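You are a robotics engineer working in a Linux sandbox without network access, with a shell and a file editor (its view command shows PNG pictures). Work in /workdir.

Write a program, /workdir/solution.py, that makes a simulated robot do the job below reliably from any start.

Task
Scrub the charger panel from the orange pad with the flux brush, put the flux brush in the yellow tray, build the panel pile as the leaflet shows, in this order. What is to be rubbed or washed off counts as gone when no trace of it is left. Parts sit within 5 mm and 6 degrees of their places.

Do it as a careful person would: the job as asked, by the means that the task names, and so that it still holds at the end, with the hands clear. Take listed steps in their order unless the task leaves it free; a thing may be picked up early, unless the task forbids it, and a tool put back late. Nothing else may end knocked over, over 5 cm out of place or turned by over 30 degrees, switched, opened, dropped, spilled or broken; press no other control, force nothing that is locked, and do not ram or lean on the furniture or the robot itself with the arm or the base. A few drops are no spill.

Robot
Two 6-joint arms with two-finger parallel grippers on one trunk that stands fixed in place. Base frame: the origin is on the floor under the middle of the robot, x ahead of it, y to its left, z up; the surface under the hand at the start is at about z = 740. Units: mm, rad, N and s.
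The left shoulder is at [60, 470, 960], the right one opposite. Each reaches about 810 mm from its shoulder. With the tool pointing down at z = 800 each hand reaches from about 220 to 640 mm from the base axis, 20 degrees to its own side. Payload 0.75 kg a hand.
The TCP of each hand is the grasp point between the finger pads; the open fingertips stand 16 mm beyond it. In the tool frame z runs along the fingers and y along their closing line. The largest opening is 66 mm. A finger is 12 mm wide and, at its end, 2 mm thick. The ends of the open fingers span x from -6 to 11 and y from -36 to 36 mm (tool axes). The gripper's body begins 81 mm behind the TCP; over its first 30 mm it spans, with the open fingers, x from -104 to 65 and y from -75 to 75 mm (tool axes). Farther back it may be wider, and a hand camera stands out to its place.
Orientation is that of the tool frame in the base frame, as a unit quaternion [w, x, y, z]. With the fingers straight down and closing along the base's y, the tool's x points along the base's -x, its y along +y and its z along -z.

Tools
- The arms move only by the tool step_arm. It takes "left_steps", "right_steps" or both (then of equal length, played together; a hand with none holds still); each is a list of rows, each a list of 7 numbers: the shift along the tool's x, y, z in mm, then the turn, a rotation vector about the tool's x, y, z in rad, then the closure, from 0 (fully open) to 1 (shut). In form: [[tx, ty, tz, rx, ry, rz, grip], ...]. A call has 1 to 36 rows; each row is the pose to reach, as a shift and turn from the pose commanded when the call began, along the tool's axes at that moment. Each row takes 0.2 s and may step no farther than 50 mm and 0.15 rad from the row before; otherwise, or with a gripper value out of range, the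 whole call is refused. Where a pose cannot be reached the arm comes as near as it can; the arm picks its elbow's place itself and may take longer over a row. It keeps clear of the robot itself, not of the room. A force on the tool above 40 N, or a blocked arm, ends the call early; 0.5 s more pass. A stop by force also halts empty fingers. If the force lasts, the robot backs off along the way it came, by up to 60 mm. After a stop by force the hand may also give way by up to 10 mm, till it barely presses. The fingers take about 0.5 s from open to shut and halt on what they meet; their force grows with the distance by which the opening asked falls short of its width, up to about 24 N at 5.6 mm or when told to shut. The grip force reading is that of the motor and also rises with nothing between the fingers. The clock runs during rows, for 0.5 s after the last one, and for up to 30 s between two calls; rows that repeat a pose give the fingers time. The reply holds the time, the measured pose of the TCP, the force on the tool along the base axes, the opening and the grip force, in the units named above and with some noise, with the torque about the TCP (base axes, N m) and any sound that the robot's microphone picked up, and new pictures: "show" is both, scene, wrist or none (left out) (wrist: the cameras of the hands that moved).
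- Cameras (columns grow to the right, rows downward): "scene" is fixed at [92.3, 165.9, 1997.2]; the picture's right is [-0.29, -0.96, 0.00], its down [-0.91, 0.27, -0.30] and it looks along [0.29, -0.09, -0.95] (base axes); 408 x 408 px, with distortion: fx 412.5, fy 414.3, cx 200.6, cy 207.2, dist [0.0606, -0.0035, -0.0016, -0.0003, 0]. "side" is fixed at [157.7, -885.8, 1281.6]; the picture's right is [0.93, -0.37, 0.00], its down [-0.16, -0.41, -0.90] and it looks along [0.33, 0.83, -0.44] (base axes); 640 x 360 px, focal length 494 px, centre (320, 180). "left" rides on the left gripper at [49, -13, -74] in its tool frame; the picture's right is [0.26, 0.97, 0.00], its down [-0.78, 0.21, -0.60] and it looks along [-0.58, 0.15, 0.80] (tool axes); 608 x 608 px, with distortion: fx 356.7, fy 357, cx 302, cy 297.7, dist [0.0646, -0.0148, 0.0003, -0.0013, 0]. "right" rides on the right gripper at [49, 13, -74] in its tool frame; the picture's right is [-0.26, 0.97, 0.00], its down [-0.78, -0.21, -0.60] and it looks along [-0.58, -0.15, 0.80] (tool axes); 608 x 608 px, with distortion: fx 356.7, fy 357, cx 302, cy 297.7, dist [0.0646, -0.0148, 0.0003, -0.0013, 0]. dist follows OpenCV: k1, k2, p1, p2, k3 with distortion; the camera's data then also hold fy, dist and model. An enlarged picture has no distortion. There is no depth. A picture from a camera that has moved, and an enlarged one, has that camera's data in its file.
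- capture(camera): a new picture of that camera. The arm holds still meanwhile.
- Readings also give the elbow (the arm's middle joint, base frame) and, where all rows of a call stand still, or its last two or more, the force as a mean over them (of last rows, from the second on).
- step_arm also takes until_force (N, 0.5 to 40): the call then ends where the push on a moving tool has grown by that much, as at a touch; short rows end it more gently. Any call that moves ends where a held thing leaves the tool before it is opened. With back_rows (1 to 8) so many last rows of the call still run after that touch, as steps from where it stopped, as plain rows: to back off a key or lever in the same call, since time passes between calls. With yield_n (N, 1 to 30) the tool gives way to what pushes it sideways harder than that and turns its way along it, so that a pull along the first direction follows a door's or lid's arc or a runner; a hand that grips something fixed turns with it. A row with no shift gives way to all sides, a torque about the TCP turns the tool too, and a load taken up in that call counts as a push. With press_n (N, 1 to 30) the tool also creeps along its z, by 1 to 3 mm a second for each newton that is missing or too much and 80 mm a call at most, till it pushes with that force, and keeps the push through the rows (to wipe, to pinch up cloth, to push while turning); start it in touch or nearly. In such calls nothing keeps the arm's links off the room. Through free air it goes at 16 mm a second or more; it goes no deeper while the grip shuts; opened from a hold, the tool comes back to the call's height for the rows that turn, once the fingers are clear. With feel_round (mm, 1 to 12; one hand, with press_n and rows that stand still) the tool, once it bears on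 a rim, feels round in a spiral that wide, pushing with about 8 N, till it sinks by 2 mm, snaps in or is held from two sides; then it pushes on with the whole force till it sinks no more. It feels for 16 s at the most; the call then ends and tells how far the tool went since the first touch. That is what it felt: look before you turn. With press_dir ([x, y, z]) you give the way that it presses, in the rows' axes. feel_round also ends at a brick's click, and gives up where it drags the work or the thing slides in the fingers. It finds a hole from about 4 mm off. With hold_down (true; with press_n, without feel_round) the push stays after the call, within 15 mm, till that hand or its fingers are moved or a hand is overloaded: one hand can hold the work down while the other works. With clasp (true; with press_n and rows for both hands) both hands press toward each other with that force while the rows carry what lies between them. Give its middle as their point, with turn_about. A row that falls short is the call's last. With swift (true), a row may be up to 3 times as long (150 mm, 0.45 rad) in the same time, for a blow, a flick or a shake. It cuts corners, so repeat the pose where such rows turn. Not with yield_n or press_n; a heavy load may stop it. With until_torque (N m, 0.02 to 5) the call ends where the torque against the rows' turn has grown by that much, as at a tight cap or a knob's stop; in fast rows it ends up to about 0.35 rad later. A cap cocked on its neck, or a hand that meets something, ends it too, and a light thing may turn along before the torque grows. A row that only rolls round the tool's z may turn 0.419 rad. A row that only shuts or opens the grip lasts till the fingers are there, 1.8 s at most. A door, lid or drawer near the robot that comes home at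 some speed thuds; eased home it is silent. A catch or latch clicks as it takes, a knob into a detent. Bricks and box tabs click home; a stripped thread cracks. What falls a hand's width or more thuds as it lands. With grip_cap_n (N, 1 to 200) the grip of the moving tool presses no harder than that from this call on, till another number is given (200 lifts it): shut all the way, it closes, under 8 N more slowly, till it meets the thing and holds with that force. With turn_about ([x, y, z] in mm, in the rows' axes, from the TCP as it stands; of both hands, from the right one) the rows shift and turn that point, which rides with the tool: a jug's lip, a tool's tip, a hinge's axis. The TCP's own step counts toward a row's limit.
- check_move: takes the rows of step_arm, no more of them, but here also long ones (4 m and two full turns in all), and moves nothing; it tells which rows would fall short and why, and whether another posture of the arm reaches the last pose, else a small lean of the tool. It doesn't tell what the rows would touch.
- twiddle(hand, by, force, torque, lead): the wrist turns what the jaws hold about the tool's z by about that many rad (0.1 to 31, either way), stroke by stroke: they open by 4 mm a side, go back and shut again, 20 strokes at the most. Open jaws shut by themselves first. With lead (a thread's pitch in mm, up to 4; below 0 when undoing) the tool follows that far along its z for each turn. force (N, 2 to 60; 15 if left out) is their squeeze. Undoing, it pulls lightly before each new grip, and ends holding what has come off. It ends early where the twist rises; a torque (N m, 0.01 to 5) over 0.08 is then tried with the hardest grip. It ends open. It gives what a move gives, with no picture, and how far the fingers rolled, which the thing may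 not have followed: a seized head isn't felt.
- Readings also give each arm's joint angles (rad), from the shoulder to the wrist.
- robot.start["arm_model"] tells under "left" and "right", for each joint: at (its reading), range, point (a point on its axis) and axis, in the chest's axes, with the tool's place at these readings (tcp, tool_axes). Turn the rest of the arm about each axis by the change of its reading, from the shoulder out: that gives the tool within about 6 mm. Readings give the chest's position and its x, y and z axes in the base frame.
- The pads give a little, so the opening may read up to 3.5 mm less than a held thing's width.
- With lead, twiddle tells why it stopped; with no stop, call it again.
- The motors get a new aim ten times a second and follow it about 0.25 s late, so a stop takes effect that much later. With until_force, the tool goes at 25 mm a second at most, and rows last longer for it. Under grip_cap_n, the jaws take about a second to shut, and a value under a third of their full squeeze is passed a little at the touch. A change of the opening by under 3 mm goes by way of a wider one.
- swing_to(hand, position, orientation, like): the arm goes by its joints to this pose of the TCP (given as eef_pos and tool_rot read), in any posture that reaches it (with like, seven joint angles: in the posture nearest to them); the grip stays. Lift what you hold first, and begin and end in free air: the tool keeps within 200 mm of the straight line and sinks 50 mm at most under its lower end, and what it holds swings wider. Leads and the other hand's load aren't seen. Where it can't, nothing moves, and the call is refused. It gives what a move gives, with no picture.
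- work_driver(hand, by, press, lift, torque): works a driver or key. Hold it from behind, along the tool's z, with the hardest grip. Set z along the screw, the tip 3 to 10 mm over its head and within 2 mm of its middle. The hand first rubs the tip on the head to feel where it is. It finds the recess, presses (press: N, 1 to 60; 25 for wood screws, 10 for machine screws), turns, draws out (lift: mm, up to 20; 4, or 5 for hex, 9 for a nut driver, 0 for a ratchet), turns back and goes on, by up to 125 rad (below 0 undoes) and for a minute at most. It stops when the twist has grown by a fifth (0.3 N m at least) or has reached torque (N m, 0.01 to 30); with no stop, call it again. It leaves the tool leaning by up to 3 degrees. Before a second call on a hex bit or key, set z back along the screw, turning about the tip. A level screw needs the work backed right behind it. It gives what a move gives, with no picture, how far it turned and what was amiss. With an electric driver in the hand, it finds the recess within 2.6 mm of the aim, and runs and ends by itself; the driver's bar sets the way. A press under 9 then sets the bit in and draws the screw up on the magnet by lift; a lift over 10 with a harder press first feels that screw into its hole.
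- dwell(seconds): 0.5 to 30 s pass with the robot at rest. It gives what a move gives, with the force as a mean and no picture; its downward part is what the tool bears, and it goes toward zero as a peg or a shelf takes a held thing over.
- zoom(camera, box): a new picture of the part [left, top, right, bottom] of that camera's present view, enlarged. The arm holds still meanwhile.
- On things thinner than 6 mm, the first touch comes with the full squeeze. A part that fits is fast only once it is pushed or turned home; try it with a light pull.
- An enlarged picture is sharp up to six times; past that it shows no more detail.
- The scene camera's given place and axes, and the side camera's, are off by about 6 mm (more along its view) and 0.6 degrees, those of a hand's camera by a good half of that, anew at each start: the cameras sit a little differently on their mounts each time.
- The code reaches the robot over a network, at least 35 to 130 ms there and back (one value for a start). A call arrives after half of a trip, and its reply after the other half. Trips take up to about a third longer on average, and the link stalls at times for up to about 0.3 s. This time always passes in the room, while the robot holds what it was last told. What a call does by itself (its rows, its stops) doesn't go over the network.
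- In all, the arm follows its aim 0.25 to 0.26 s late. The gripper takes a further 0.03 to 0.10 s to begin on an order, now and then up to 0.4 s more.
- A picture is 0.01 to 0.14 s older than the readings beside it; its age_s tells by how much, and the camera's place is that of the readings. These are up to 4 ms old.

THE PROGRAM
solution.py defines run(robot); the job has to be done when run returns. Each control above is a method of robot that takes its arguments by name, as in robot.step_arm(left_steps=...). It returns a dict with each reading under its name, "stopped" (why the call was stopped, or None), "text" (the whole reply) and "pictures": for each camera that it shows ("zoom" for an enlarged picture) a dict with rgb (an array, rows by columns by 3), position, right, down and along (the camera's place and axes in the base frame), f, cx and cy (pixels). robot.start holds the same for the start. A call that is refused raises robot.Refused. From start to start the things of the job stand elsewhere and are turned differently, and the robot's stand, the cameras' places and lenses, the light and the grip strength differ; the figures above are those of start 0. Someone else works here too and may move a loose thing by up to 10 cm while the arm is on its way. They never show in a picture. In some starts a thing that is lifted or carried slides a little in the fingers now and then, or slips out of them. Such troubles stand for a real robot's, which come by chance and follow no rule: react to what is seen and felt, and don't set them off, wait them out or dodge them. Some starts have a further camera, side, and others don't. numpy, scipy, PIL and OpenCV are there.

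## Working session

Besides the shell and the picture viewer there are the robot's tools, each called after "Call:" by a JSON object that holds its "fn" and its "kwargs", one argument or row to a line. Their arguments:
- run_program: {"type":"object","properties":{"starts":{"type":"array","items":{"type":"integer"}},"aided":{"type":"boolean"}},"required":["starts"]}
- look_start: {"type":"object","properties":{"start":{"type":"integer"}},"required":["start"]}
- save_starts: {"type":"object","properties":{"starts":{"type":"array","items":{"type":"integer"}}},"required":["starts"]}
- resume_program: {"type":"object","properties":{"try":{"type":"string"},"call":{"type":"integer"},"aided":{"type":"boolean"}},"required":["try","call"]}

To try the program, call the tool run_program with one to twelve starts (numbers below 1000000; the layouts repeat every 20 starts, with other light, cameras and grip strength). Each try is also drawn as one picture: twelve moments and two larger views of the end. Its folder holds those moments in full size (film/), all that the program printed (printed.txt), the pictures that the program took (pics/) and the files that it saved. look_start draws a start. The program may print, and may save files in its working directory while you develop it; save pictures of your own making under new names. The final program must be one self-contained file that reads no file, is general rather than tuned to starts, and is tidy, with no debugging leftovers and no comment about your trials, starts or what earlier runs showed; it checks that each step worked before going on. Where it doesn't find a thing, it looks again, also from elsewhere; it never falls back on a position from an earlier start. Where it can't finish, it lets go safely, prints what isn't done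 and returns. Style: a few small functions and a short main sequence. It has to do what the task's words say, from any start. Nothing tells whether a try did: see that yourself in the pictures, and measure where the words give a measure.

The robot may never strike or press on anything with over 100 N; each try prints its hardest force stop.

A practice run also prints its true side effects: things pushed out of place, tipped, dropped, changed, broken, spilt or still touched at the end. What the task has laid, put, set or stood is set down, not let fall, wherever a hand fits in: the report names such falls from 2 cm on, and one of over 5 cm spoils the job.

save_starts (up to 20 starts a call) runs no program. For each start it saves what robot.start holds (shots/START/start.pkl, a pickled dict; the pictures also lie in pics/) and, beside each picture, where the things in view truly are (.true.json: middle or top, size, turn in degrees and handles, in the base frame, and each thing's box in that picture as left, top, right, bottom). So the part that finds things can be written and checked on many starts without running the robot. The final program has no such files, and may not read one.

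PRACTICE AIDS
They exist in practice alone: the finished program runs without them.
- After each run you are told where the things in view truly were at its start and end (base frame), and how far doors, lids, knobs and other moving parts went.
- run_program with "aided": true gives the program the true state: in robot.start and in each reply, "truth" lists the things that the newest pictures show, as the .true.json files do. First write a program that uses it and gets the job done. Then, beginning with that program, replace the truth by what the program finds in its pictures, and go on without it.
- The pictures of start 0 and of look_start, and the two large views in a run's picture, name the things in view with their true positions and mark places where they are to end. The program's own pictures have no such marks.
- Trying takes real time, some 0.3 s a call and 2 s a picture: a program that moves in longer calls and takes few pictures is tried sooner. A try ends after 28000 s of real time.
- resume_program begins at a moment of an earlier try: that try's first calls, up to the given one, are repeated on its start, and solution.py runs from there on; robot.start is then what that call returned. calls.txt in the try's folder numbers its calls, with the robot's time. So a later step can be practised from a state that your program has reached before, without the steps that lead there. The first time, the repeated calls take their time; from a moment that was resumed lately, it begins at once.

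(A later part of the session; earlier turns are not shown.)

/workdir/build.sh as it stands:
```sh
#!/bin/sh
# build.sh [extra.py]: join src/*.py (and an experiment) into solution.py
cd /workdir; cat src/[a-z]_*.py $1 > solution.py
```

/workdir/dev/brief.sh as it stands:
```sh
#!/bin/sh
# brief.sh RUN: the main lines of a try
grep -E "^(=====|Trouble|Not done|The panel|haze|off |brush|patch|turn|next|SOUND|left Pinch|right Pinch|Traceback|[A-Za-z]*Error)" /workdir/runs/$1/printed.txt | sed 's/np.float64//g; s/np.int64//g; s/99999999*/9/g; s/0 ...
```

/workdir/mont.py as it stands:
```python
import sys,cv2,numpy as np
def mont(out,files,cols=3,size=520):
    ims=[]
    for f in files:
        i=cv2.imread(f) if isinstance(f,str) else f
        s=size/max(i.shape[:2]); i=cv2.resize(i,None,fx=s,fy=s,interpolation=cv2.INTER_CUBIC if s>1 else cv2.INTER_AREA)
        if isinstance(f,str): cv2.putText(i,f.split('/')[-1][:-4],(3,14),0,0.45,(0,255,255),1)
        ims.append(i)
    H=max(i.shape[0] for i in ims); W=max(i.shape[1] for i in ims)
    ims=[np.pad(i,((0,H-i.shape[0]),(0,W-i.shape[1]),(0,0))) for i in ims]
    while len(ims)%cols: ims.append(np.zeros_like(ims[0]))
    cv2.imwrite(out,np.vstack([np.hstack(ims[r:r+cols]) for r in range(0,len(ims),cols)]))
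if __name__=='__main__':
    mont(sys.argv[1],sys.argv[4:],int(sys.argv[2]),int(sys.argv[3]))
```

View /tmp/m.png

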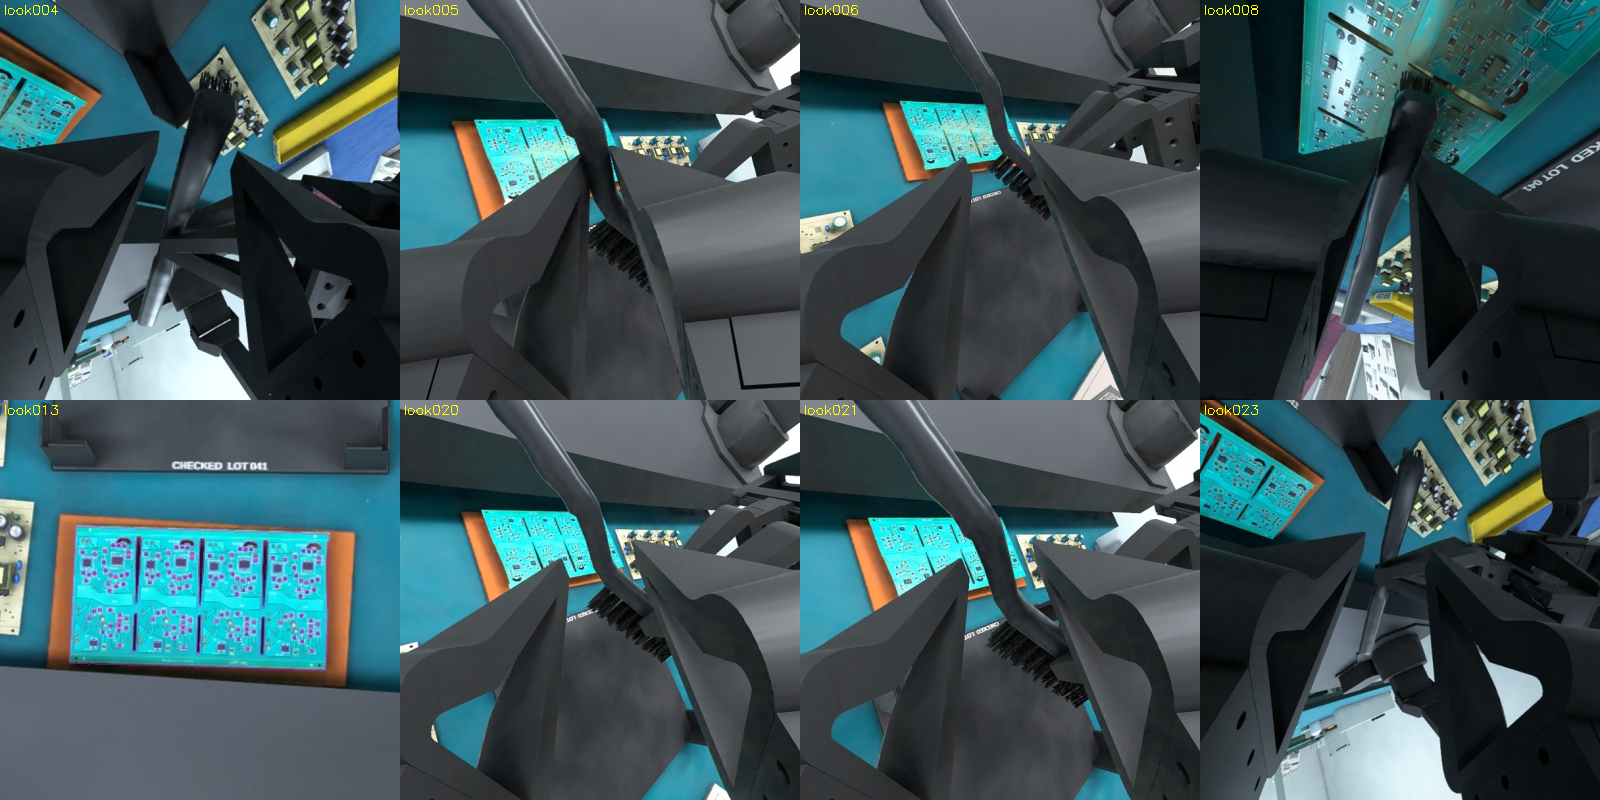

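```bash
cd /workdir; ./build.sh dev/debug.py
```

```text
(no output)
```

Call:
{"fn": "run_program", "kwargs": {
  "starts": [23,26,30,31]
}}

```text
start 23: the simulator could not run this start; take another

start 26: the program ran to its end; ended at 898 s after 502 calls; force stops 0; side effects: none; picture: runs/033_start26/film.png
truly, at the start (base frame, mm): flux brush middle [357.0, -217.0, 747.0], turned 90.0 degrees; charger panel middle [389.0, 27.0, 754.0], turned 87.0 degrees; yellow tray top [496.0, -392.0, 744.0], turned -93.0 degrees; panel carrier middle [589.0, 41.0, 778.0], turned 104.0 degrees; charger panel middle [460.0, -189.0, 749.0], turned -82.0 degrees; charger panel middle [645.0, -213.0, 749.0], turned -79.0 degrees; separator sheet middle [473.0, 387.0, 838.0], turned 1.0 degrees; charger panel middle [375.0, 223.0, 749.0], turned -92.0 degrees; charger panel middle [509.0, 273.0, 749.0], turned -94.0 degrees; separator sheet middle [472.0, 427.0, 838.0], turned 1.0 degrees; charger panel middle [637.0, 277.0, 749.0], turned -94.0 degrees; cardboard cover middle [471.0, 471.0, 838.0], turned 1.0 degrees; orange pad middle [389.0, 27.0, 742.0], turned -95.0 degrees
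truly, at the end (base frame, mm): flux brush middle [359.0, -210.0, 747.0], turned 85.0 degrees; charger panel middle [389.0, 27.0, 754.0], turned 87.0 degrees; yellow tray top [496.0, -392.0, 744.0], turned -93.0 degrees; panel carrier middle [589.0, 41.0, 778.0], turned 104.0 degrees; charger panel middle [460.0, -189.0, 749.0], turned -82.0 degrees; charger panel middle [645.0, -213.0, 749.0], turned -79.0 degrees; separator sheet middle [473.0, 387.0, 838.0], turned 1.0 degrees; charger panel middle [375.0, 223.0, 749.0], turned -92.0 degrees; charger panel middle [509.0, 273.0, 749.0], turned -94.0 degrees; separator sheet middle [472.0, 427.0, 838.0], turned 1.0 degrees; charger panel middle [637.0, 277.0, 749.0], turned -94.0 degrees; cardboard cover middle [471.0, 471.0, 838.0], turned 1.0 degrees
 0. -0.  0.]
look 129 panel 79/79 [-0.  0.  0.  0. -0. -0.]
look 130 panel 79/79 [ 0.  0.  0.  0. -0. -0.]
look 131 panel 79/79 [-0. -0.  0.  0. -0.  0.]
brush meeting [297.02 -89.28 900.     1.     0.36   0.63] 25.487545046654997
snap 132
brush met t=781 off [ 0.2 -0.3  0.9 -0.1 -0.1 -0.1] F [2.1, 0.9, 4.6]
snap 133
snap 134
width 10.8
snap 135
over goal t=800 off [-0.5 -0.2  0.   0.   0.2 -0. ] F [-0.3, 0.5, 0.7]
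landed t=801 off [ 1.1  2.   1.6  0.5 -0.4  0. ] F [1.2, 0.6, 4.3]
   then t=801 off [ 1.1  2.   1.6  0.5 -0.4  0. ] F [1.2, 0.6, 4.3]
brush 1.7453292519943295 right 0.0
look 136 brush 25/25 [ 3.5  4.7 -0.  -0.   0.  -1.4]
look 137 brush 17/24 [ 0.1 -0.2 -0.2  0.   0.   0.5]
landed t=818 off [ 0.7  1.   0.9  0.2 -0.3  0.2] F [2.4, 2.0, 4.7]
   then t=818 off [ 0.7  1.   0.9  0.2 -0.3  0.2] F [2.4, 2.0, 4.7]
width 10.7
brush meeting [297.02 -89.28 900.     1.     0.36   0.63] 25.487545046654997
snap 138
brush met t=836 off [-0.   0.5 -1.1 -0.1  0.1 -0.1] F [5.3, -7.7, -0.9]
snap 139
snap 140
width 13.0
snap 141
patch (-42, 0, 42) 1.7453292519943295 [90.  0.]
look 142 panel 3/3 [ 0.5 -0.  -0.   0.  -0.   0.1]
look 143 panel 12/22 [-0.  -0.5 -5.1  0.3 -1.7 -1. ]
Trouble: the panel is not where it was.
look 144 carrier 45/46 [-0.  0.  0. -0. -0. -0.]
look 145 holder 100/112 [-0.  0. -0.  0.  0. -0.]
look 146 tray 28/28 [-0.  -0.1 -0.   0.   0.   0. ]
look 147 pad 28/28 [-0.1  0.  -0.   0.   0.   0. ]
look 148 panel 59/59 [ 0.  0. -0.  0. -0.  0.]
look 149 panel 79/79 [ 0.  0.  0.  0. -0. -0.]
look 150 panel 79/79 [ 0.  0.  0.  0. -0. -0.]
look 151 panel 79/79 [ 0. -0.  0.  0. -0. -0.]
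look 152 panel 79/79 [ 0. -0.  0.  0. -0. -0.]
look 153 panel 79/79 [ 0.  0.  0.  0. -0. -0.]
brush meeting [297.02 -89.28 900.     1.     0.36   0.63] 25.487545046654997
snap 154
brush met t=870 off [ 0.5 -0.3 -1.1  0.1 -0.1  0.1] F [0.2, -0.8, 4.0]
snap 155
snap 156
width 10.8
snap 157
over goal t=888 off [ 0.2  0.5  0.6 -0.1  0.1  0.1] F [-5.0, -5.0, -0.1]
landed t=889 off [ 0.3 -0.8 -0.3 -0.1 -0.1 -0.3] F [3.5, 1.8, 6.4]
   then t=889 off [ 0.3 -0.8 -0.3 -0.1 -0.1 -0.3] F [3.5, 1.8, 6.4]
Not done: scrubbing the panel; putting the brush in the tray; laying part 1 of the pile (panel); laying part 2 of the pile (panel); laying part 3 of the pile (separator); laying part 4 of the pile (panel); laying part 5 of the pile (panel); laying part 6 of the pile (separator); laying part 7 of the pile (panel); laying part 8 of the pile (panel); laying part 9 of the pile (cover)

start 30: the simulator could not run this start; take another

start 31: the program ran to its end; ended at 1258 s after 761 calls; force stops 0; side effects: pile panel is still touched; picture: runs/033_start31/film.png
truly, at the start (base frame, mm): flux brush middle [366.0, -367.0, 747.0], turned 94.0 degrees; charger panel middle [396.0, -87.0, 754.0], turned 86.0 degrees; yellow tray top [600.0, -484.0, 744.0], turned -100.0 degrees; panel carrier middle [592.0, -63.0, 778.0], turned -83.0 degrees; charger panel middle [511.0, -290.0, 749.0], turned -104.0 degrees; charger panel middle [638.0, -312.0, 749.0], turned 94.0 degrees; separator sheet middle [600.0, 292.0, 838.0], turned 4.0 degrees; charger panel middle [382.0, 155.0, 749.0], turned -83.0 degrees; charger panel middle [503.0, 163.0, 749.0], turned -93.0 degrees; separator sheet middle [597.0, 332.0, 838.0], turned 4.0 degrees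; charger panel middle [622.0, 163.0, 749.0], turned -100.0 degrees; cardboard cover middle [594.0, 375.0, 838.0], turned 4.0 degrees; orange pad middle [396.0, -87.0, 742.0], turned -96.0 degrees
truly, at the end (base frame, mm): flux brush middle [599.0, -483.0, 751.0], turned 169.0 degrees; charger panel middle [552.0, -66.0, 755.0], turned -84.0 degrees; yellow tray top [600.0, -484.0, 744.0], turned -100.0 degrees; panel carrier middle [592.0, -63.0, 778.0], turned -83.0 degrees; charger panel middle [640.0, -54.0, 755.0], turned -83.0 degrees; charger panel middle [638.0, -312.0, 749.0], turned 94.0 degrees; separator sheet middle [592.0, -62.0, 765.0], turned -84.0 degrees; charger panel middle [634.0, -62.0, 837.0], turned -84.0 degrees; charger panel middle [503.0, 163.0, 749.0], turned -93.0 degrees; separator sheet middle [597.0, 332.0, 838.0], turned 4.0 degrees; charger panel middle [622.0, 163.0, 749.0], turned -100.0 degrees; cardboard cover middle [594.0, 375.0, 838.0], turned 4.0 degrees; leaflet middle [839.0, -43.0, 873.0], turned -93.0 degrees; orange pad middle [396.0, -86.0, 742.0], turned -96.0 degrees; bottom second small parts cabinet drawer middle [915.0, -152.0, 1079.0], slid to 0.0 (shut 0.0, open 125.0); bottom left small parts cabinet drawer middle [915.0, -55.0, 1079.0], slid to 0.0 (shut 0.0, open 125.0)
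truly, parts that move: bottom third small parts cabinet drawer slides from 0 (shut) to 125 (open) mm: 0 at the start, 0 to 0 on the way, 0 at the end; bottom left small parts cabinet drawer slides from 0 (shut) to 125 (open) mm: 0 at the start, 0 to 0 on the way, 0 at the end; bottom second small parts cabinet drawer slides from 0 (shut) to 125 (open) mm: 0 at the start, 0 to 0 on the way, 0 at the end; bottom right small parts cabinet drawer slides from 0 (shut) to 125 (open) mm: 0 at the start, 0 to 0 on the way, 0 at the end
lder 59/71 [-0.1  0.1 -0.   0.   0.   0. ]
look 200 tray 25/28 [ 0. -0. -0.  0.  0. -0.]
look 201 pad 28/28 [ 0.  0.  0. -0.  0. -0.]
look 202 panel 79/79 [ 0.  0. -0. -0.  0. -0.]
look 203 panel 79/79 [ 0. -0.  0. -0. -0. -0.]
look 204 panel 79/79 [ 0. -0.  0. -0. -0. -0.]
look 205 brush 43/44 [ 0.  0. -0.  0.  0. -0.]
look 206 carrier 27/27 [ 0.1  0.3  0.   0.  -0.  -0.1]
look 207 panel 8/20 [-0.1  1.1  0.3  0.4 -1.9  0.5]
look 208 panel 9/21 [-0.4  1.2 -0.2 -0.5 -2.6  0.4]
Trouble: the panel is not where it was.
look 209 carrier 69/69 [ 0.  0.  0. -0. -0.  0.]
look 210 holder 57/71 [ 0.1 -0.1 -0.   0.   0.  -0. ]
look 211 tray 26/28 [ 0.1 -0.  -0.   0.   0.   0. ]
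look 212 pad 28/28 [-0. -0.  0. -0.  0.  0.]
look 213 panel 79/79 [ 0. -0. -0. -0.  0.  0.]
look 214 panel 79/79 [-0. -0. -0. -0. -0.  0.]
look 215 panel 79/79 [ 0.  0.  0. -0. -0. -0.]
look 216 brush 43/44 [-0. -0. -0.  0.  0. -0.]
look 217 carrier 27/27 [ 0.   0.3  0.   0.  -0.  -0.1]
look 218 panel 9/19 [-0.1  1.2  0.1 -1.   1.9 -1.8]
look 219 panel 8/19 [-0.5  1.1  0.5  0.4 -2.5  0.6]
Trouble: the panel is not where it was.
look 220 carrier 69/69 [-0. -0.  0. -0. -0. -0.]
look 221 holder 59/71 [-0.1  0.1 -0.   0.   0.   0. ]
look 222 tray 25/28 [-0.2  0.  -0.   0.   0.  -0. ]
look 223 pad 28/28 [ 0.  0.  0. -0.  0.  0.]
look 224 panel 79/79 [-0. -0. -0. -0.  0. -0.]
look 225 panel 79/79 [ 0.  0.  0. -0. -0. -0.]
look 226 panel 79/79 [-0. -0.  0. -0. -0.  0.]
look 227 brush 43/44 [ 0. -0. -0.  0.  0.  0.]
look 228 carrier 27/27 [ 0.1  0.3  0.   0.  -0.  -0.1]
look 229 panel 10/19 [ 0.   1.   0.1 -0.4  1.7 -1.5]
look 230 panel 9/21 [-0.4  1.1 -0.1 -0.5 -2.4  0.2]
Trouble: the panel is not where it was.
look 231 carrier 69/69 [-0.  0.  0. -0. -0.  0.]
look 232 holder 57/71 [ 0.1 -0.  -0.   0.   0.  -0. ]
look 233 tray 25/28 [ 0.  0. -0.  0.  0. -0.]
look 234 pad 28/28 [-0. -0.  0. -0.  0. -0.]
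look 235 panel 79/79 [-0.  0. -0. -0.  0. -0.]
look 236 panel 79/79 [-0.  0.  0. -0. -0. -0.]
look 237 panel 79/79 [-0. -0.  0. -0. -0. -0.]
look 238 brush 43/44 [-0.  0. -0.  0.  0. -0.]
look 239 carrier 27/27 [ 0.1  0.3  0.   0.  -0.  -0.1]
look 240 panel 8/18 [ 0.5  1.7 -0.   0.1  1.9  0.1]
look 241 panel 8/21 [-1.2  1.3  0.3  0.  -2.5  0.9]
Trouble: the panel is not where it was.
Not done: laying part 4 of the pile (panel); laying part 5 of the pile (panel); laying part 6 of the pile (separator); laying part 7 of the pile (panel); laying part 8 of the pile (panel); laying part 9 of the pile (cover)
```

```bash
cd /workdir; free -m | head -2; ls -d runs/033*; for r in 23 30; do echo "--- $r"; ls runs/033_start$r | head -5; tail -3 runs/033_start$r/printed.txt | cut -c1-200; tail -1 runs/033_start$r/log.txt | cut -c1-200; done; dev/brief.sh 033_start26 | head -20; dev/brief.sh 033_start31
```

```text
               total        used        free      shared  buff/cache   available
Mem:            3984         348        3175          13         693        3636
runs/033_start23
runs/033_start26
runs/033_start30
runs/033_start31
--- 23
log.txt
look001.jpg
look001.pkl
look002.jpg
look002.pkl
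look 140 cover 33/34 [-0.6  0.   0.  -0.  -0.  -0.1]
off cover [ 0.    0.43 -0.    0.    0.   -0.08]
The panel is scrubbed, the brush lies in the tray and the pile is built.
1020.9 step_arm left n=17 pos=[35.5, 333.7, 1051.2] q=[1.864, -0.822, 0.0, 2.253, -0.08, 1.611, 0.564] F=[0.3, -4.7, 3.2] w=64.9 []
--- 30
log.txt
look001.jpg
look001.pkl
look002.jpg
look002.pkl
look 169 cover 32/34 [-1.1  0.2 -0.   0.  -0.  -0.1]
off cover [ 0.17  0.96 -0.   -0.   -0.   -0.  ]
The panel is scrubbed, the brush lies in the tray and the pile is built.
1089.6 step_arm left n=16 pos=[21.3, 330.9, 1052.7] q=[1.852, -0.82, 0.0, 2.25, -0.007, 1.581, 0.609] F=[-2.6, -4.5, 3.8] w=64.4 []
===== step 0 t=0.0 calls=0 cpu=0 wall=18:41:35
===== step 1 t=102.6 calls=42 cpu=29 wall=18:44:06
brush 1.7453292519943295 right 0.0
brush meeting [297.02 -89.28 900. 1. 0.36 0.63] 25.487545046654997
brush met t=131 off [ 0.2 -0.1 -0.9 -0.1 0.2 0.1] F [-8.1, 11.9, 2.1]
patch (-42, 0, 42) 1.7453292519943295 [90. 0.]
haze [3.65 1.11 1.08]
patch (42, 0, -42) 1.7453292519943295 [90. 0.]
Trouble: the panel is not where it was.
brush meeting [297.02 -89.28 900. 1. 0.36 0.63] 25.487545046654997
brush met t=287 off [ 0. -0. 0.1 0.4 -0.2 -0.1] F [3.0, 0.5, 4.6]
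brush 1.7453292519943295 right 0.0
brush meeting [297.02 -89.28 900. 1. 0.36 0.63] 25.487545046654997
brush met t=336 off [-0.2 -0.3 0.2 0.1 -0.1 -0.3] F [-7.4, 11.7, 1.6]
patch (-42, 0, 42) 1.7453292519943295 [90. 0.]
haze [4.62 1.83 1.04]
patch (42, 0, -42) 1.7453292519943295 [90. 0.]
Trouble: the panel is not where it was.
brush meeting [297.02 -89.28 900. 1. 0.36 0.63] 25.487545046654997
brush met t=493 off [ 0.2 0. 0.1 -0.1 0.1 -0.2] F [3.0, 0.9, 3.7]
===== step 0 t=0.0 calls=0 cpu=1 wall=18:41:33
===== step 1 t=117.6 calls=46 cpu=29 wall=18:44:15
brush 10.249366398654587 right 0.0
brush meeting [357.02 -89.28 900. 1. 0.36 0.63] 16.620635214055397
brush met t=142 off [ 0.2 -0. 0. 0. -0.2 -0.2] F [-14.5, 14.5, 2.5]
patch (-42, 0, 42) 10.249366398654587 [100. 0.]
haze [3.91 2.77 1.03]
patch (42, 0, -42) 10.275121018426866 [100. 0.]
===== step 2 t=315.0 calls=136 cpu=36 wall=18:48:52
brush meeting [357.02 -89.28 900. 1. 0.36 0.63] 16.620635214055397
brush met t=328 off [ 1. -1. -0.1 -0. -0.3 -0.2] F [3.4, 0.2, 4.9]
===== step 3 t=358.0 calls=160 cpu=38 wall=18:49:55
next move [ 517.3 -286.3 740. 0. 0. -1.8] ['right', (18, array([[ 0. , 0.63, -0.78],
off panel [-2.43 0.71 -0. -0. 0. 0.48]
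===== step 4 t=403.4 calls=188 cpu=44 wall=18:50:57
next turn_over [400.1 -82.5 762.6 -2.3 -2.2 -0. ] ['right', '', '', '', '', '']
turn right Pinch(point=(-7.5, -43, 0.8), inward=(0, (1), 0), span=86, sink=0, angle=0.0, side=1) 35.0 [400.62 -82.74 745. 0. 0. -1
next move [402.6 -83.4 745. -0. 0. -1.6] ['right', (3, array([[ 0. , 0.21, -0.98],
Trouble: the panel is not where it was.
next move [399.1 -83.9 744.4 0. -0. -1.6] ['right', (3, array([[ 0. , 0.21, -0.98],
off panel [-2.28 6.88 0. -0. 0. 0.21]
next move [557.9 -60.1 746. -0. 0. -1.4] ['right', (6, array([[ 0. , 0.41, -0.91],
off panel [-1.92 2.94 0. -0. 0. 0.23]
next move [554.1 -61. 746. -0. -0. -1.4] ['right', (6, array([[ 0. , 0.41, -0.91],
off panel [-2.47 4.61 0. -0. 0. 0.26]
next move [555.8 -60.2 746. -0. -0. -1.4] ['right', (6, array([[ 0. , 0.41, -0.91],
off panel [-0.54 3.35 -0. -0. 0. 0.23]
next move [555.4 -61.9 746. -0. -0. -1.4] ['right', (6, array([[ 0. , 0.41, -0.91],
off panel [-0.61 3.31 -0. -0. 0. -0.16]
next move [555.3 -61.7 746. -0. -0. -1.5] ['right', (6, array([[ 0. , 0.41, -0.91],
off panel [-1.89 4.22 0. -0. 0. 0.31]
Trouble: the panel does not lie in its place.
next move [556. -60.4 746. -0. -0. -1.4] ['right', (6, array([[ 0. , 0.41, -0.91],
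off panel [-0.95 3.92 -0. -0. 0. 0.22]
next move [556.3 -61.1 746. -0. -0. -1.5] ['right', (6, array([[ 0. , 0.41, -0.91],
off panel [-2.77 5.52 0. 0. 0. 0.51]
next move [558.1 -58.9 746. -0. -0. -1.4] ['right', (6, array([[ 0. , 0.41, -0.91],
off panel [-0.87 4.7 -0. 0. 0. 0.18]
next move [557.6 -60.8 746. -0. -0. -1.5] ['right', (6, array([[ 0. , 0.41, -0.91],
off panel [-2.04 3.2 -0. 0. 0. 0.07]
next move [556.3 -59.6 746. -0. -0. -1.5] ['right', (6, array([[ 0. , 0.41, -0.91],
off panel [-1.86 4.3 -0. 0. 0. 0.26]
next move [557.7 -59.7 746. -0. -0. -1.5] ['right', (6, array([[ 0. , 0.41, -0.91],
off panel [-0.55 2.2 -0. 0. 0. 0.32]
===== step 5 t=1025.7 calls=607 cpu=121 wall=19:04:49
left Pinch(point=(-22, 93, 0), inward=(0, -1, 0), span=172, sink=2, angle=(0.3490658503988659), side=-1) 20.0 22.0
off separator [-0.17 -1.16 0. -0. -0. 0.27]
===== step 6 t=1061.7 calls=628 cpu=123 wall=19:05:35
next move [384.7 158.4 740. -0. -0. -1.4] ['right', (18, array([[ 0. , 0.63, -0.78],
Trouble: the panel is not where it was.
next move [384.9 157.9 742.4 0. 0. -1.4] ['right', (18, array([[ 0. , 0.63, -0.78],
off panel [ 2.95 -1.65 -0. -0. 0. -0.1 ]
next move [639.3 -54.9 766.2 -0. -0. -1.5] ['right', (14, array([[ 0. , 0.53, -0.85],
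Trouble: the panel is not where it was.
Trouble: the panel is not where it was.
Trouble: the panel is not where it was.
Trouble: the panel is not where it was.
Trouble: the panel is not where it was.
Not done: laying part 4 of the pile (panel); laying part 5 of the pile (panel); laying part 6 of the pile (separator); laying part
```

```bash
cd /workdir/runs; for r in 033_start23 033_start30 033_start26 033_start31 031_start44 030_start21 030_start24; do echo "--- $r"; ls -ld --time-style=full-iso $r/* 2>/dev/null| grep -v -E "look[0-9]|state[0-9]" | awk '{print $5,$7,$9}'; du -sh $r | cut -f1; ls $r/pics 2>/dev/null | wc -l; done; df -h /workdir /tmp | cat; ls | tail -12
```

```text
--- 033_start23
53835 19:05:27.466204314 033_start23/log.txt
12288 19:05:28.422532718 033_start23/pics
17168 19:05:29.064109657 033_start23/printed.txt
92537 18:41:32.294388880 033_start23/solution.py
184M
280
--- 033_start30
62025 19:07:00.187726614 033_start30/log.txt
12288 19:07:01.002585686 033_start30/pics
17497 19:07:01.632078957 033_start30/printed.txt
92537 18:41:37.068950755 033_start30/solution.py
202M
348
--- 033_start26
9968 00:00:00.000000000 033_start26/calls.txt
4096 19:04:26.097725886 033_start26/film
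1113632 00:00:00.000000000 033_start26/film.png
43574 19:03:51.547635128 033_start26/log.txt
16384 19:03:31.991379110 033_start26/pics
13654 19:03:51.549724429 033_start26/printed.txt
92537 18:41:34.066514627 033_start26/solution.py
152M
344
--- 033_start31
15413 00:00:00.000000000 033_start31/calls.txt
4096 19:10:49.393742053 033_start31/film
1059465 00:00:00.000000000 033_start31/film.png
70668 19:09:57.453739862 033_start31/log.txt
20480 19:09:59.979913051 033_start31/pics
24640 19:10:02.309740067 033_start31/printed.txt
92537 18:41:31.727555774 033_start31/solution.py
311M
464
--- 031_start44
14923 00:00:00.000000000 031_start44/calls.txt
4096 18:18:23.593609369 031_start44/film
981919 00:00:00.000000000 031_start44/film.png
75647 18:17:15.942313206 031_start44/log.txt
12288 18:17:16.791165554 031_start44/pics
21785 18:17:17.328568788 031_start44/printed.txt
89775 17:31:03.385489573 031_start44/solution.py
210M
312
--- 030_start21
0
--- 030_start24
2079 00:00:00.000000000 030_start24/calls.txt
4096 17:28:54.161484123 030_start24/film
1132889 00:00:00.000000000 030_start24/film.png
1968 17:28:16.349482528 030_start24/printed.txt
109 17:22:22.923061457 030_start24/solution.py
3.7M
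0
Filesystem      Size  Used Avail Use% Mounted on
/dev/vda        252G  3.6G   78G   5% /
/dev/vda        252G  3.6G   78G   5% /
026_start2
027_start2
028_start2
029_start24
030_start24
031_start21
031_start44
032_start44
033_start23
033_start26
033_start30
033_start31du: cannot access '030_start21': No such file or directory
```

```bash
cd /workdir; dev/brief.sh 033_start23 110; dev/brief.sh 033_start30 110
```

```text
===== step 0 t=0.0 calls=0 cpu=0 wall=18:41:33
===== step 1 t=102.5 calls=44 cpu=30 wall=18:44:00
brush 12.989156254656663 right 0.0
brush meeting [297.02 -19.28 900. 1. 0.36 0.63] 34.6624682742096
brush met t=132 off [ 0.2 0.2 1.2 -0. 0. -0.2] F [-4.2, 3.9, -2.4]
patch (-42, 0, 42) 12.989156254656663 [90. 0.]
haze [2.72 2.1 1.59]
patch (42, 0, -42) 12.79708852736308 [90. 0.]
===== step 2 t=293.7 calls=127 cpu=36 wall=18:48:39
brush meeting [297.02 -19.28 900. 1. 0.36 0.63] 34.6624682742096
brush met t=306 off [ 0.3 -0.4 -1.3 0.1 -0.1 0.1] F [0.6, 0.6, 3.7]
===== step 3 t=337.2 calls=150 cpu=38 wall=18:49:43
next move [ 655.9 -282. 740. 0. -0. -1.3] ['right', (14, array([[ 0. , 0.53, -0.85],
off panel [-4.95 1.12 -0. -0. -0. 1.44]
next move [627.3 -60. 746. 0. -0. -1.6] ['right', (14, array([[ 0. , 0.53, -0.85],
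off panel [-4.8 1.17 -0. -0. -0. 0.29]
next move [627.3 -60. 746. 0. -0. -1.6] ['right', (14, array([[ 0. , 0.53, -0.85],
off panel [-3.2 0.63 -0. -0. -0. 0.79]
===== step 4 t=462.9 calls=228 cpu=53 wall=18:52:19
next move [ 515.3 -296.9 740. -0. -0. -1.6] ['right', (3, array([[ 0. , 0.21, -0.98],
off panel [-3. 0.02 0. -0. -0. -0.24]
===== step 5 t=503.8 calls=252 cpu=59 wall=18:53:25
left Pinch(point=(-44, 93, 0), inward=(0, -1, 0), span=172, sink=2, angle=(0.0), side=-1) 20.0 28.0
off separator [-0.6 0.26 0. 0. 0. 0.09]
===== step 6 t=544.0 calls=275 cpu=63 wall=18:54:26
next turn_over [380.9 -89.6 762.6 2.3 2.2 0. ] ['right', '', '', '', '', '']
turn right Pinch(point=(-7.5, -43, 0.8), inward=(0, (1), 0), span=86, sink=0, angle=0.0, side=1) 35.0 [381.33 
next move [387. -89. 745. 0. -0. -1.6] ['right', (10, array([[ 0. , 0.41, -0.91],
off panel [ 0.69 2.39 -0. -0. -0. -0.59]
===== step 7 t=636.9 calls=331 cpu=76 wall=18:56:33
next move [373.8 143.5 740. -0. -0. -1.9] ['right', (14, array([[-0.41, 0. , -0.91],
off panel [-0.61 0.12 -0. 0. -0. -0.89]
===== step 8 t=683.7 calls=360 cpu=82 wall=18:57:33
left Pinch(point=(0, 93, 0), inward=(0, -1, 0), span=172, sink=2, angle=(-0.3490658503988659), side=1) 14.98 2
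off separator [-0.44 0.31 -0. 0. -0. 0.07]
===== step 9 t=725.8 calls=384 cpu=85 wall=18:58:28
next move [685.5 157.1 740. -0. -0. -1.8] ['left', (14, array([[ 0. , 0.63, -0.78],
next move [381.3 -89.6 745. 0. -0. -1.6] ['right', (10, array([[ 0. , 0.41, -0.91],
off panel [-0.14 3.77 -0. -0. -0. -0.86]
next move [629.6 -64.9 786.4 0. -0. -1.6] ['right', (10, array([[ 0. , 0.41, -0.91],
off panel [-0.01 2.27 -0. -0. -0. -0.74]
===== step 10 t=886.5 calls=467 cpu=148 wall=19:02:24
next move [514.1 163.6 740. 0. -0. -1.6] ['left', (14, array([[ 0. , 0.53, -0.85],
off panel [-4.97 2.41 -0. 0. 0. 1.04]
next move [538.4 -58.6 786.4 0. -0. -1.6] ['right', (3, array([[ 0. , 0.21, -0.98],
off panel [ 2.91 1.32 -0. 0. -0. 0.24]
===== step 11 t=968.8 calls=519 cpu=157 wall=19:04:23
left Pinch(point=(0, 93, 0), inward=(0, -1, 0), span=172, sink=11, angle=(-0.3490658503988659), side=-1) 10.0 
off cover [ 0. 0.43 -0. 0. 0. -0.08]
The panel is scrubbed, the brush lies in the tray and the pile is built.
===== step 0 t=0.0 calls=0 cpu=1 wall=18:41:38
===== step 1 t=105.9 calls=44 cpu=29 wall=18:44:07
brush 5.764784666368562 right 0.0
brush meeting [357.02 -89.28 900. 1. 0.36 0.63] 16.620635214055397
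brush met t=138 off [-0.1 0.4 -0.6 0.1 0. -0.1] F [2.3, -2.1, -6.8]
patch (-42, 0, 42) 5.764784666368562 [90. 0.]
haze [5.91 1.8 1.53]
patch [-42] 7.0845049905433575 [90. 0.]
haze [3.91 1.29 1.67]
patch (42, 0, -42) 7.236541016254022 [90. 0.]
===== step 2 t=329.0 calls=153 cpu=37 wall=18:49:26
brush meeting [357.02 -89.28 900. 1. 0.36 0.63] 16.620635214055397
brush met t=346 off [ 3.7 -4. 0.1 0. -0.2 -0.3] F [0.1, -6.4, 0.5]
Trouble: the fingers missed the brush.
brush meeting [357.02 -89.28 900. 1. 0.36 0.63] 16.620635214055397
brush met t=387 off [ 2.1 -2.9 -0.7 0.1 -0.3 0. ] F [9.9, -1.6, -0.5]
Trouble: the fingers missed the brush.
brush meeting [357.02 -89.28 900. 1. 0.36 0.63] 16.620635214055397
brush met t=427 off [ 2.2 -2.7 0. -0.4 -0.3 -0.3] F [16.3, 2.8, -2.9]
Trouble: the fingers missed the brush.
brush meeting [357.02 -89.28 900. 1. 0.36 0.63] 16.620635214055397
brush met t=469 off [ 2.5 -2.8 -1. 0.3 -0.1 -0.5] F [3.0, -3.9, 0.3]
Trouble: the fingers missed the brush.
brush meeting [357.02 -89.28 900. 1. 0.36 0.63] 16.620635214055397
brush met t=507 off [ 1.1 -0.4 -0.2 0. -0.4 -0.1] F [-6.9, -3.8, 2.3]
brush 0.0 right 0.0
===== step 3 t=566.7 calls=330 cpu=58 wall=18:55:50
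next move [445.1 287. 740. 0. -0. -1.5] ['left', (10, array([[ 0. , 0.53, -0.85],
off panel [-1.04 -0.97 -0. -0. 0. 0.09]
===== step 4 t=615.4 calls=360 cpu=63 wall=18:56:52
next move [595.6 311.9 740. -0. -0. 1.4] ['left', (2, array([[ 0. , 0. , -1. ],
off panel [-0.68 -1.65 0. -0. 0. -0.03]
===== step 5 t=668.3 calls=391 cpu=69 wall=18:58:01
left Pinch(point=(0, 93, 0), inward=(0, -1, 0), span=172, sink=2, angle=(0.0), side=-1) 20.0 28.0
off separator [-1.26 -2.01 -0. 0. -0. 0.1 ]
===== step 6 t=724.4 calls=424 cpu=72 wall=18:59:08
next move [325.9 246.7 740. 0. -0. -1.7] ['left', (10, array([[ 0. , 0.53, -0.85],
off panel [ 0.48 2.41 -0. -0. -0. 0.44]
===== step 7 t=762.2 calls=444 cpu=78 wall=18:59:57
next move [ 435. -193.3 740. 0. 0. -1.5] ['right', (18, array([[-0.53, 0. , -0.85],
off panel [ 0.65 0.46 -0. 0. -0. -0.38]
===== step 8 t=815.3 calls=479 cpu=84 wall=19:01:04
left Pinch(point=(0, 93, 0), inward=(0, -1, 0), span=172, sink=2, angle=(0.0), side=-1) 14.98 22.0
off separator [ 0.4 -1.02 0. -0. -0. 0.01]
===== step 9 t=852.7 calls=501 cpu=87 wall=19:01:49
next turn_over [350.9 19.2 762.6 2.1 2.4 0. ] ['left', '', '', '', '', '']
turn left Pinch(point=(-3, -43, 0.8), inward=(0, (1), 0), span=86, sink=0, angle=-0.3490658503988659, side=-1)
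next move [359.6 19. 745. 0. 0. -1.5] ['left', (10, array([[ 0. , 0.53, -0.85],
off panel [ 1.25 0.95 0. 0. -0. 0.07]
===== step 10 t=949.4 calls=560 cpu=101 wall=19:03:56
next move [ 580.2 -183.7 740. -0. -0. 1.3] ['right', (3, array([[ 0. , -0.21, -0.98],
next move [353.2 19.2 745. 0. -0. 1.6] ['left', (3, array([[ 0. , 0.21, -0.98],
off panel [ 0.81 0.42 -0. 0. -0. 0.15]
===== step 11 t=1049.2 calls=620 cpu=115 wall=19:06:13
left Pinch(point=(0, 93, 0), inward=(0, -1, 0), span=172, sink=11, angle=(0.0), side=-1) 10.0 22.0
off cover [ 0.17 0.96 -0. -0. -0. -0. ]
The panel is scrubbed, the brush lies in the tray and the pile is built.
```

```bash
cd /workdir; sed -n '/===== step 4/,/Trouble: the panel does not/p' runs/033_start31/printed.txt | cut -c1-120 | sed -n 28,85p; grep -n "carrier" runs/033_start31/printed.txt | head -8
```

```text
look 56 panel 17/28 [ 0.5  0.  -0.2  0.1 -0.7  0. ]
look 57 carrier 32/32 [-0.2  0.5  0.  -0.  -0.  -0.1]
look 58 panel 15/29 [ 0.4 -0.1 -0.4  0.1 -1.7 -0. ]
look 59 panel 15/29 [ 0.4 -0.1 -0.4  0.1 -1.8 -0. ]
Trouble: the panel is not where it was.
look 60 carrier 125/125 [ 0. -0.  0. -0. -0.  0.]
look 61 holder 90/104 [-0.3  0.   0.   0.   0.  -0.5]
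look 62 tray 25/28 [-0.1  0.1 -0.   0.   0.   0. ]
look 63 pad 28/28 [ 0.2  0.1  0.  -0.   0.  -1.5]
look 64 panel 79/79 [-0.  -0.1  0.  -0.  -0.   0.1]
look 65 panel 79/79 [ 0.   0.1 -0.  -0.   0.   0.1]
look 66 panel 79/79 [ 0.1 -0.   0.  -0.  -0.   0.1]
look 67 panel 79/79 [ 0.   0.1  0.  -0.  -0.   0.2]
look 68 brush 43/44 [-0.1 -0.1 -0.   0.   0.  -0.1]
look 69 pad 17/18 [ 0.3  0.1  0.  -0.  -0.   0.1]
look 70 panel 14/27 [-0.2  0.1  0.2  0.2 -0.1 -0. ]
look 71 panel 15/27 [-0.3  0.1  0.3  0.3  0.4 -0.1]
over goal t=507 off [-0.9 -0.9 -1.9 -0.3  0.2 -0. ] F [-3.4, -5.3, 2.5]
landed t=508 off [-0.6  0.2 -0.  -0.   0.2 -0. ] F [-1.4, -0.8, 4.9]
   then t=508 off [-0.6  0.2 -0.  -0.   0.2 -0. ] F [-1.4, -0.8, 4.9]
next move [399.1 -83.9 744.4   0.   -0.   -1.6] ['right', (3, array([[  0.  ,   0.21,  -0.98],
       [ 25.3 , -12.73,  21.88]])), '']
look 72 panel 64/69 [-0.5  1.3  0.5 -0.1  0.2  0.3]
look 73 panel 36/45 [-0.1 -1.1 -0.9  0.1 -0.3 -0.1]
landed t=529 off [-0.5 -1.3  2.2 -0.1  0.  -0.3] F [-3.9, -4.1, 10.2]
   then t=529 off [-0.5 -1.3  2.2 -0.1  0.  -0.3] F [-3.9, -4.1, 10.2]
width 22.7
look 74 panel 22/30 [ 0.8 -1.1 -0.5 -0.2 -0.1  0.1]
look 75 carrier 32/32 [-0.2  0.5  0.  -0.  -0.  -0.1]
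look 76 panel 20/30 [ 0.3 -0.1 -0.2  0.1 -0.8 -0.1]
over goal t=548 off [ 0.4  0.2  0.2 -0.2  0.2 -0.1] F [-19.5, -15.4, 1.8]
landed t=549 off [ 1.7  1.2  1.7  0.2 -0.3  0. ] F [7.3, 5.9, 5.2]
   then t=549 off [ 1.7  1.2  1.7  0.2 -0.3  0. ] F [7.3, 5.9, 5.2]
look 77 carrier 119/125 [-0. -0.  0. -0. -0.  0.]
look 78 panel 76/78 [ 6.5  3.1  0.  -0.  -0.   0.2]
off panel [-2.28  6.88  0.   -0.    0.    0.21]
next move [557.9 -60.1 746.   -0.    0.   -1.4] ['right', (6, array([[  0.  ,   0.41,  -0.91],
       [-14.7 , -14.76,  21.54]])), '']
look 79 panel 66/66 [-3.9 -1.   0.   0.8 -2.2  0. ]
look 80 panel 32/35 [ 0.5 -0.1  0.8 -0.1 -0.3  0. ]
landed t=572 off [ 3.3  2.8  4.4  0.4 -0.8  0.3] F [-1.6, -2.3, 4.1]
   then t=573 off [ 1.4  1.7  2.8  0.6 -0.3 -0.4] F [16.3, 15.9, -1.2]
width 22.8
look 81 panel 21/29 [-1.3  0.7 -1.3 -0.2 -1.1 -0.2]
look 82 carrier 33/33 [-0.   0.2  0.  -0.  -0.  -0.1]
look 83 panel 23/29 [-0.1  0.   0.2  0.3  0.5  0. ]
over goal t=592 off [ 0.7  0.7  0.7  0.2 -0.2  0. ] F [5.0, 5.2, -4.4]
landed t=593 off [-0.7  0.8  1.4  0.2  0.1  0.2] F [-14.3, -14.7, 4.2]
   then t=593 off [-0.7  0.8  1.4  0.2  0.1  0.2] F [-14.3, -14.7, 4.2]
look 84 carrier 125/125 [ 0. -0.  0. -0. -0. -0.]
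look 85 panel 78/78 [ 2.7  2.2  0.  -0.   0.   0.2]
off panel [-1.92  2.94  0.   -0.    0.    0.23]
next move [554.1 -61.  746.   -0.   -0.   -1.4] ['right', (6, array([[  0.  ,   0.41,  -0.91],
       [-14.7 , -14.76,  21.54]])), '']
look 86 panel 68/68 [-3.5 -1.4 -1.2  0.5  0.1 -0.1]
look 87 panel 39/40 [ 0.2 -0.3  0.4 -0.1 -0.4  0.1]
landed t=620 off [ 0.4  1.   3.7  0.  -0.2  0.2] F [-11.5, -11.7, 5.9]
   then t=621 off [ 1.3  0.9  3.6 -0.1 -0.4  0.1] F [-13.9, -14.1, 7.8]
2:look 1 carrier 46/46 [0. 0. 0. 0. 0. 0.]
80:look 41 carrier 25/25 [-0.5  0.6 -0.  -0.  -0.  -0.4]
85:look 43 carrier 46/46 [-0.2 -0.   0.  -0.  -0.  -0.4]
116:look 57 carrier 32/32 [-0.2  0.5  0.  -0.  -0.  -0.1]
120:look 60 carrier 125/125 [ 0. -0.  0. -0. -0.  0.]
143:look 75 carrier 32/32 [-0.2  0.5  0.  -0.  -0.  -0.1]
148:look 77 carrier 119/125 [-0. -0.  0. -0. -0.  0.]
159:look 82 carrier 33/33 [-0.   0.2  0.  -0.  -0.  -0.1]
```

```bash
cd /workdir; R=runs/033_start31; python mont.py /tmp/m.png 3 540 $R/look043.jpg $R/look058.jpg $R/look076.jpg $R/look079.jpg $R/look229.jpg runs/033_start26/look143.jpg
```

```text
(no output)
```

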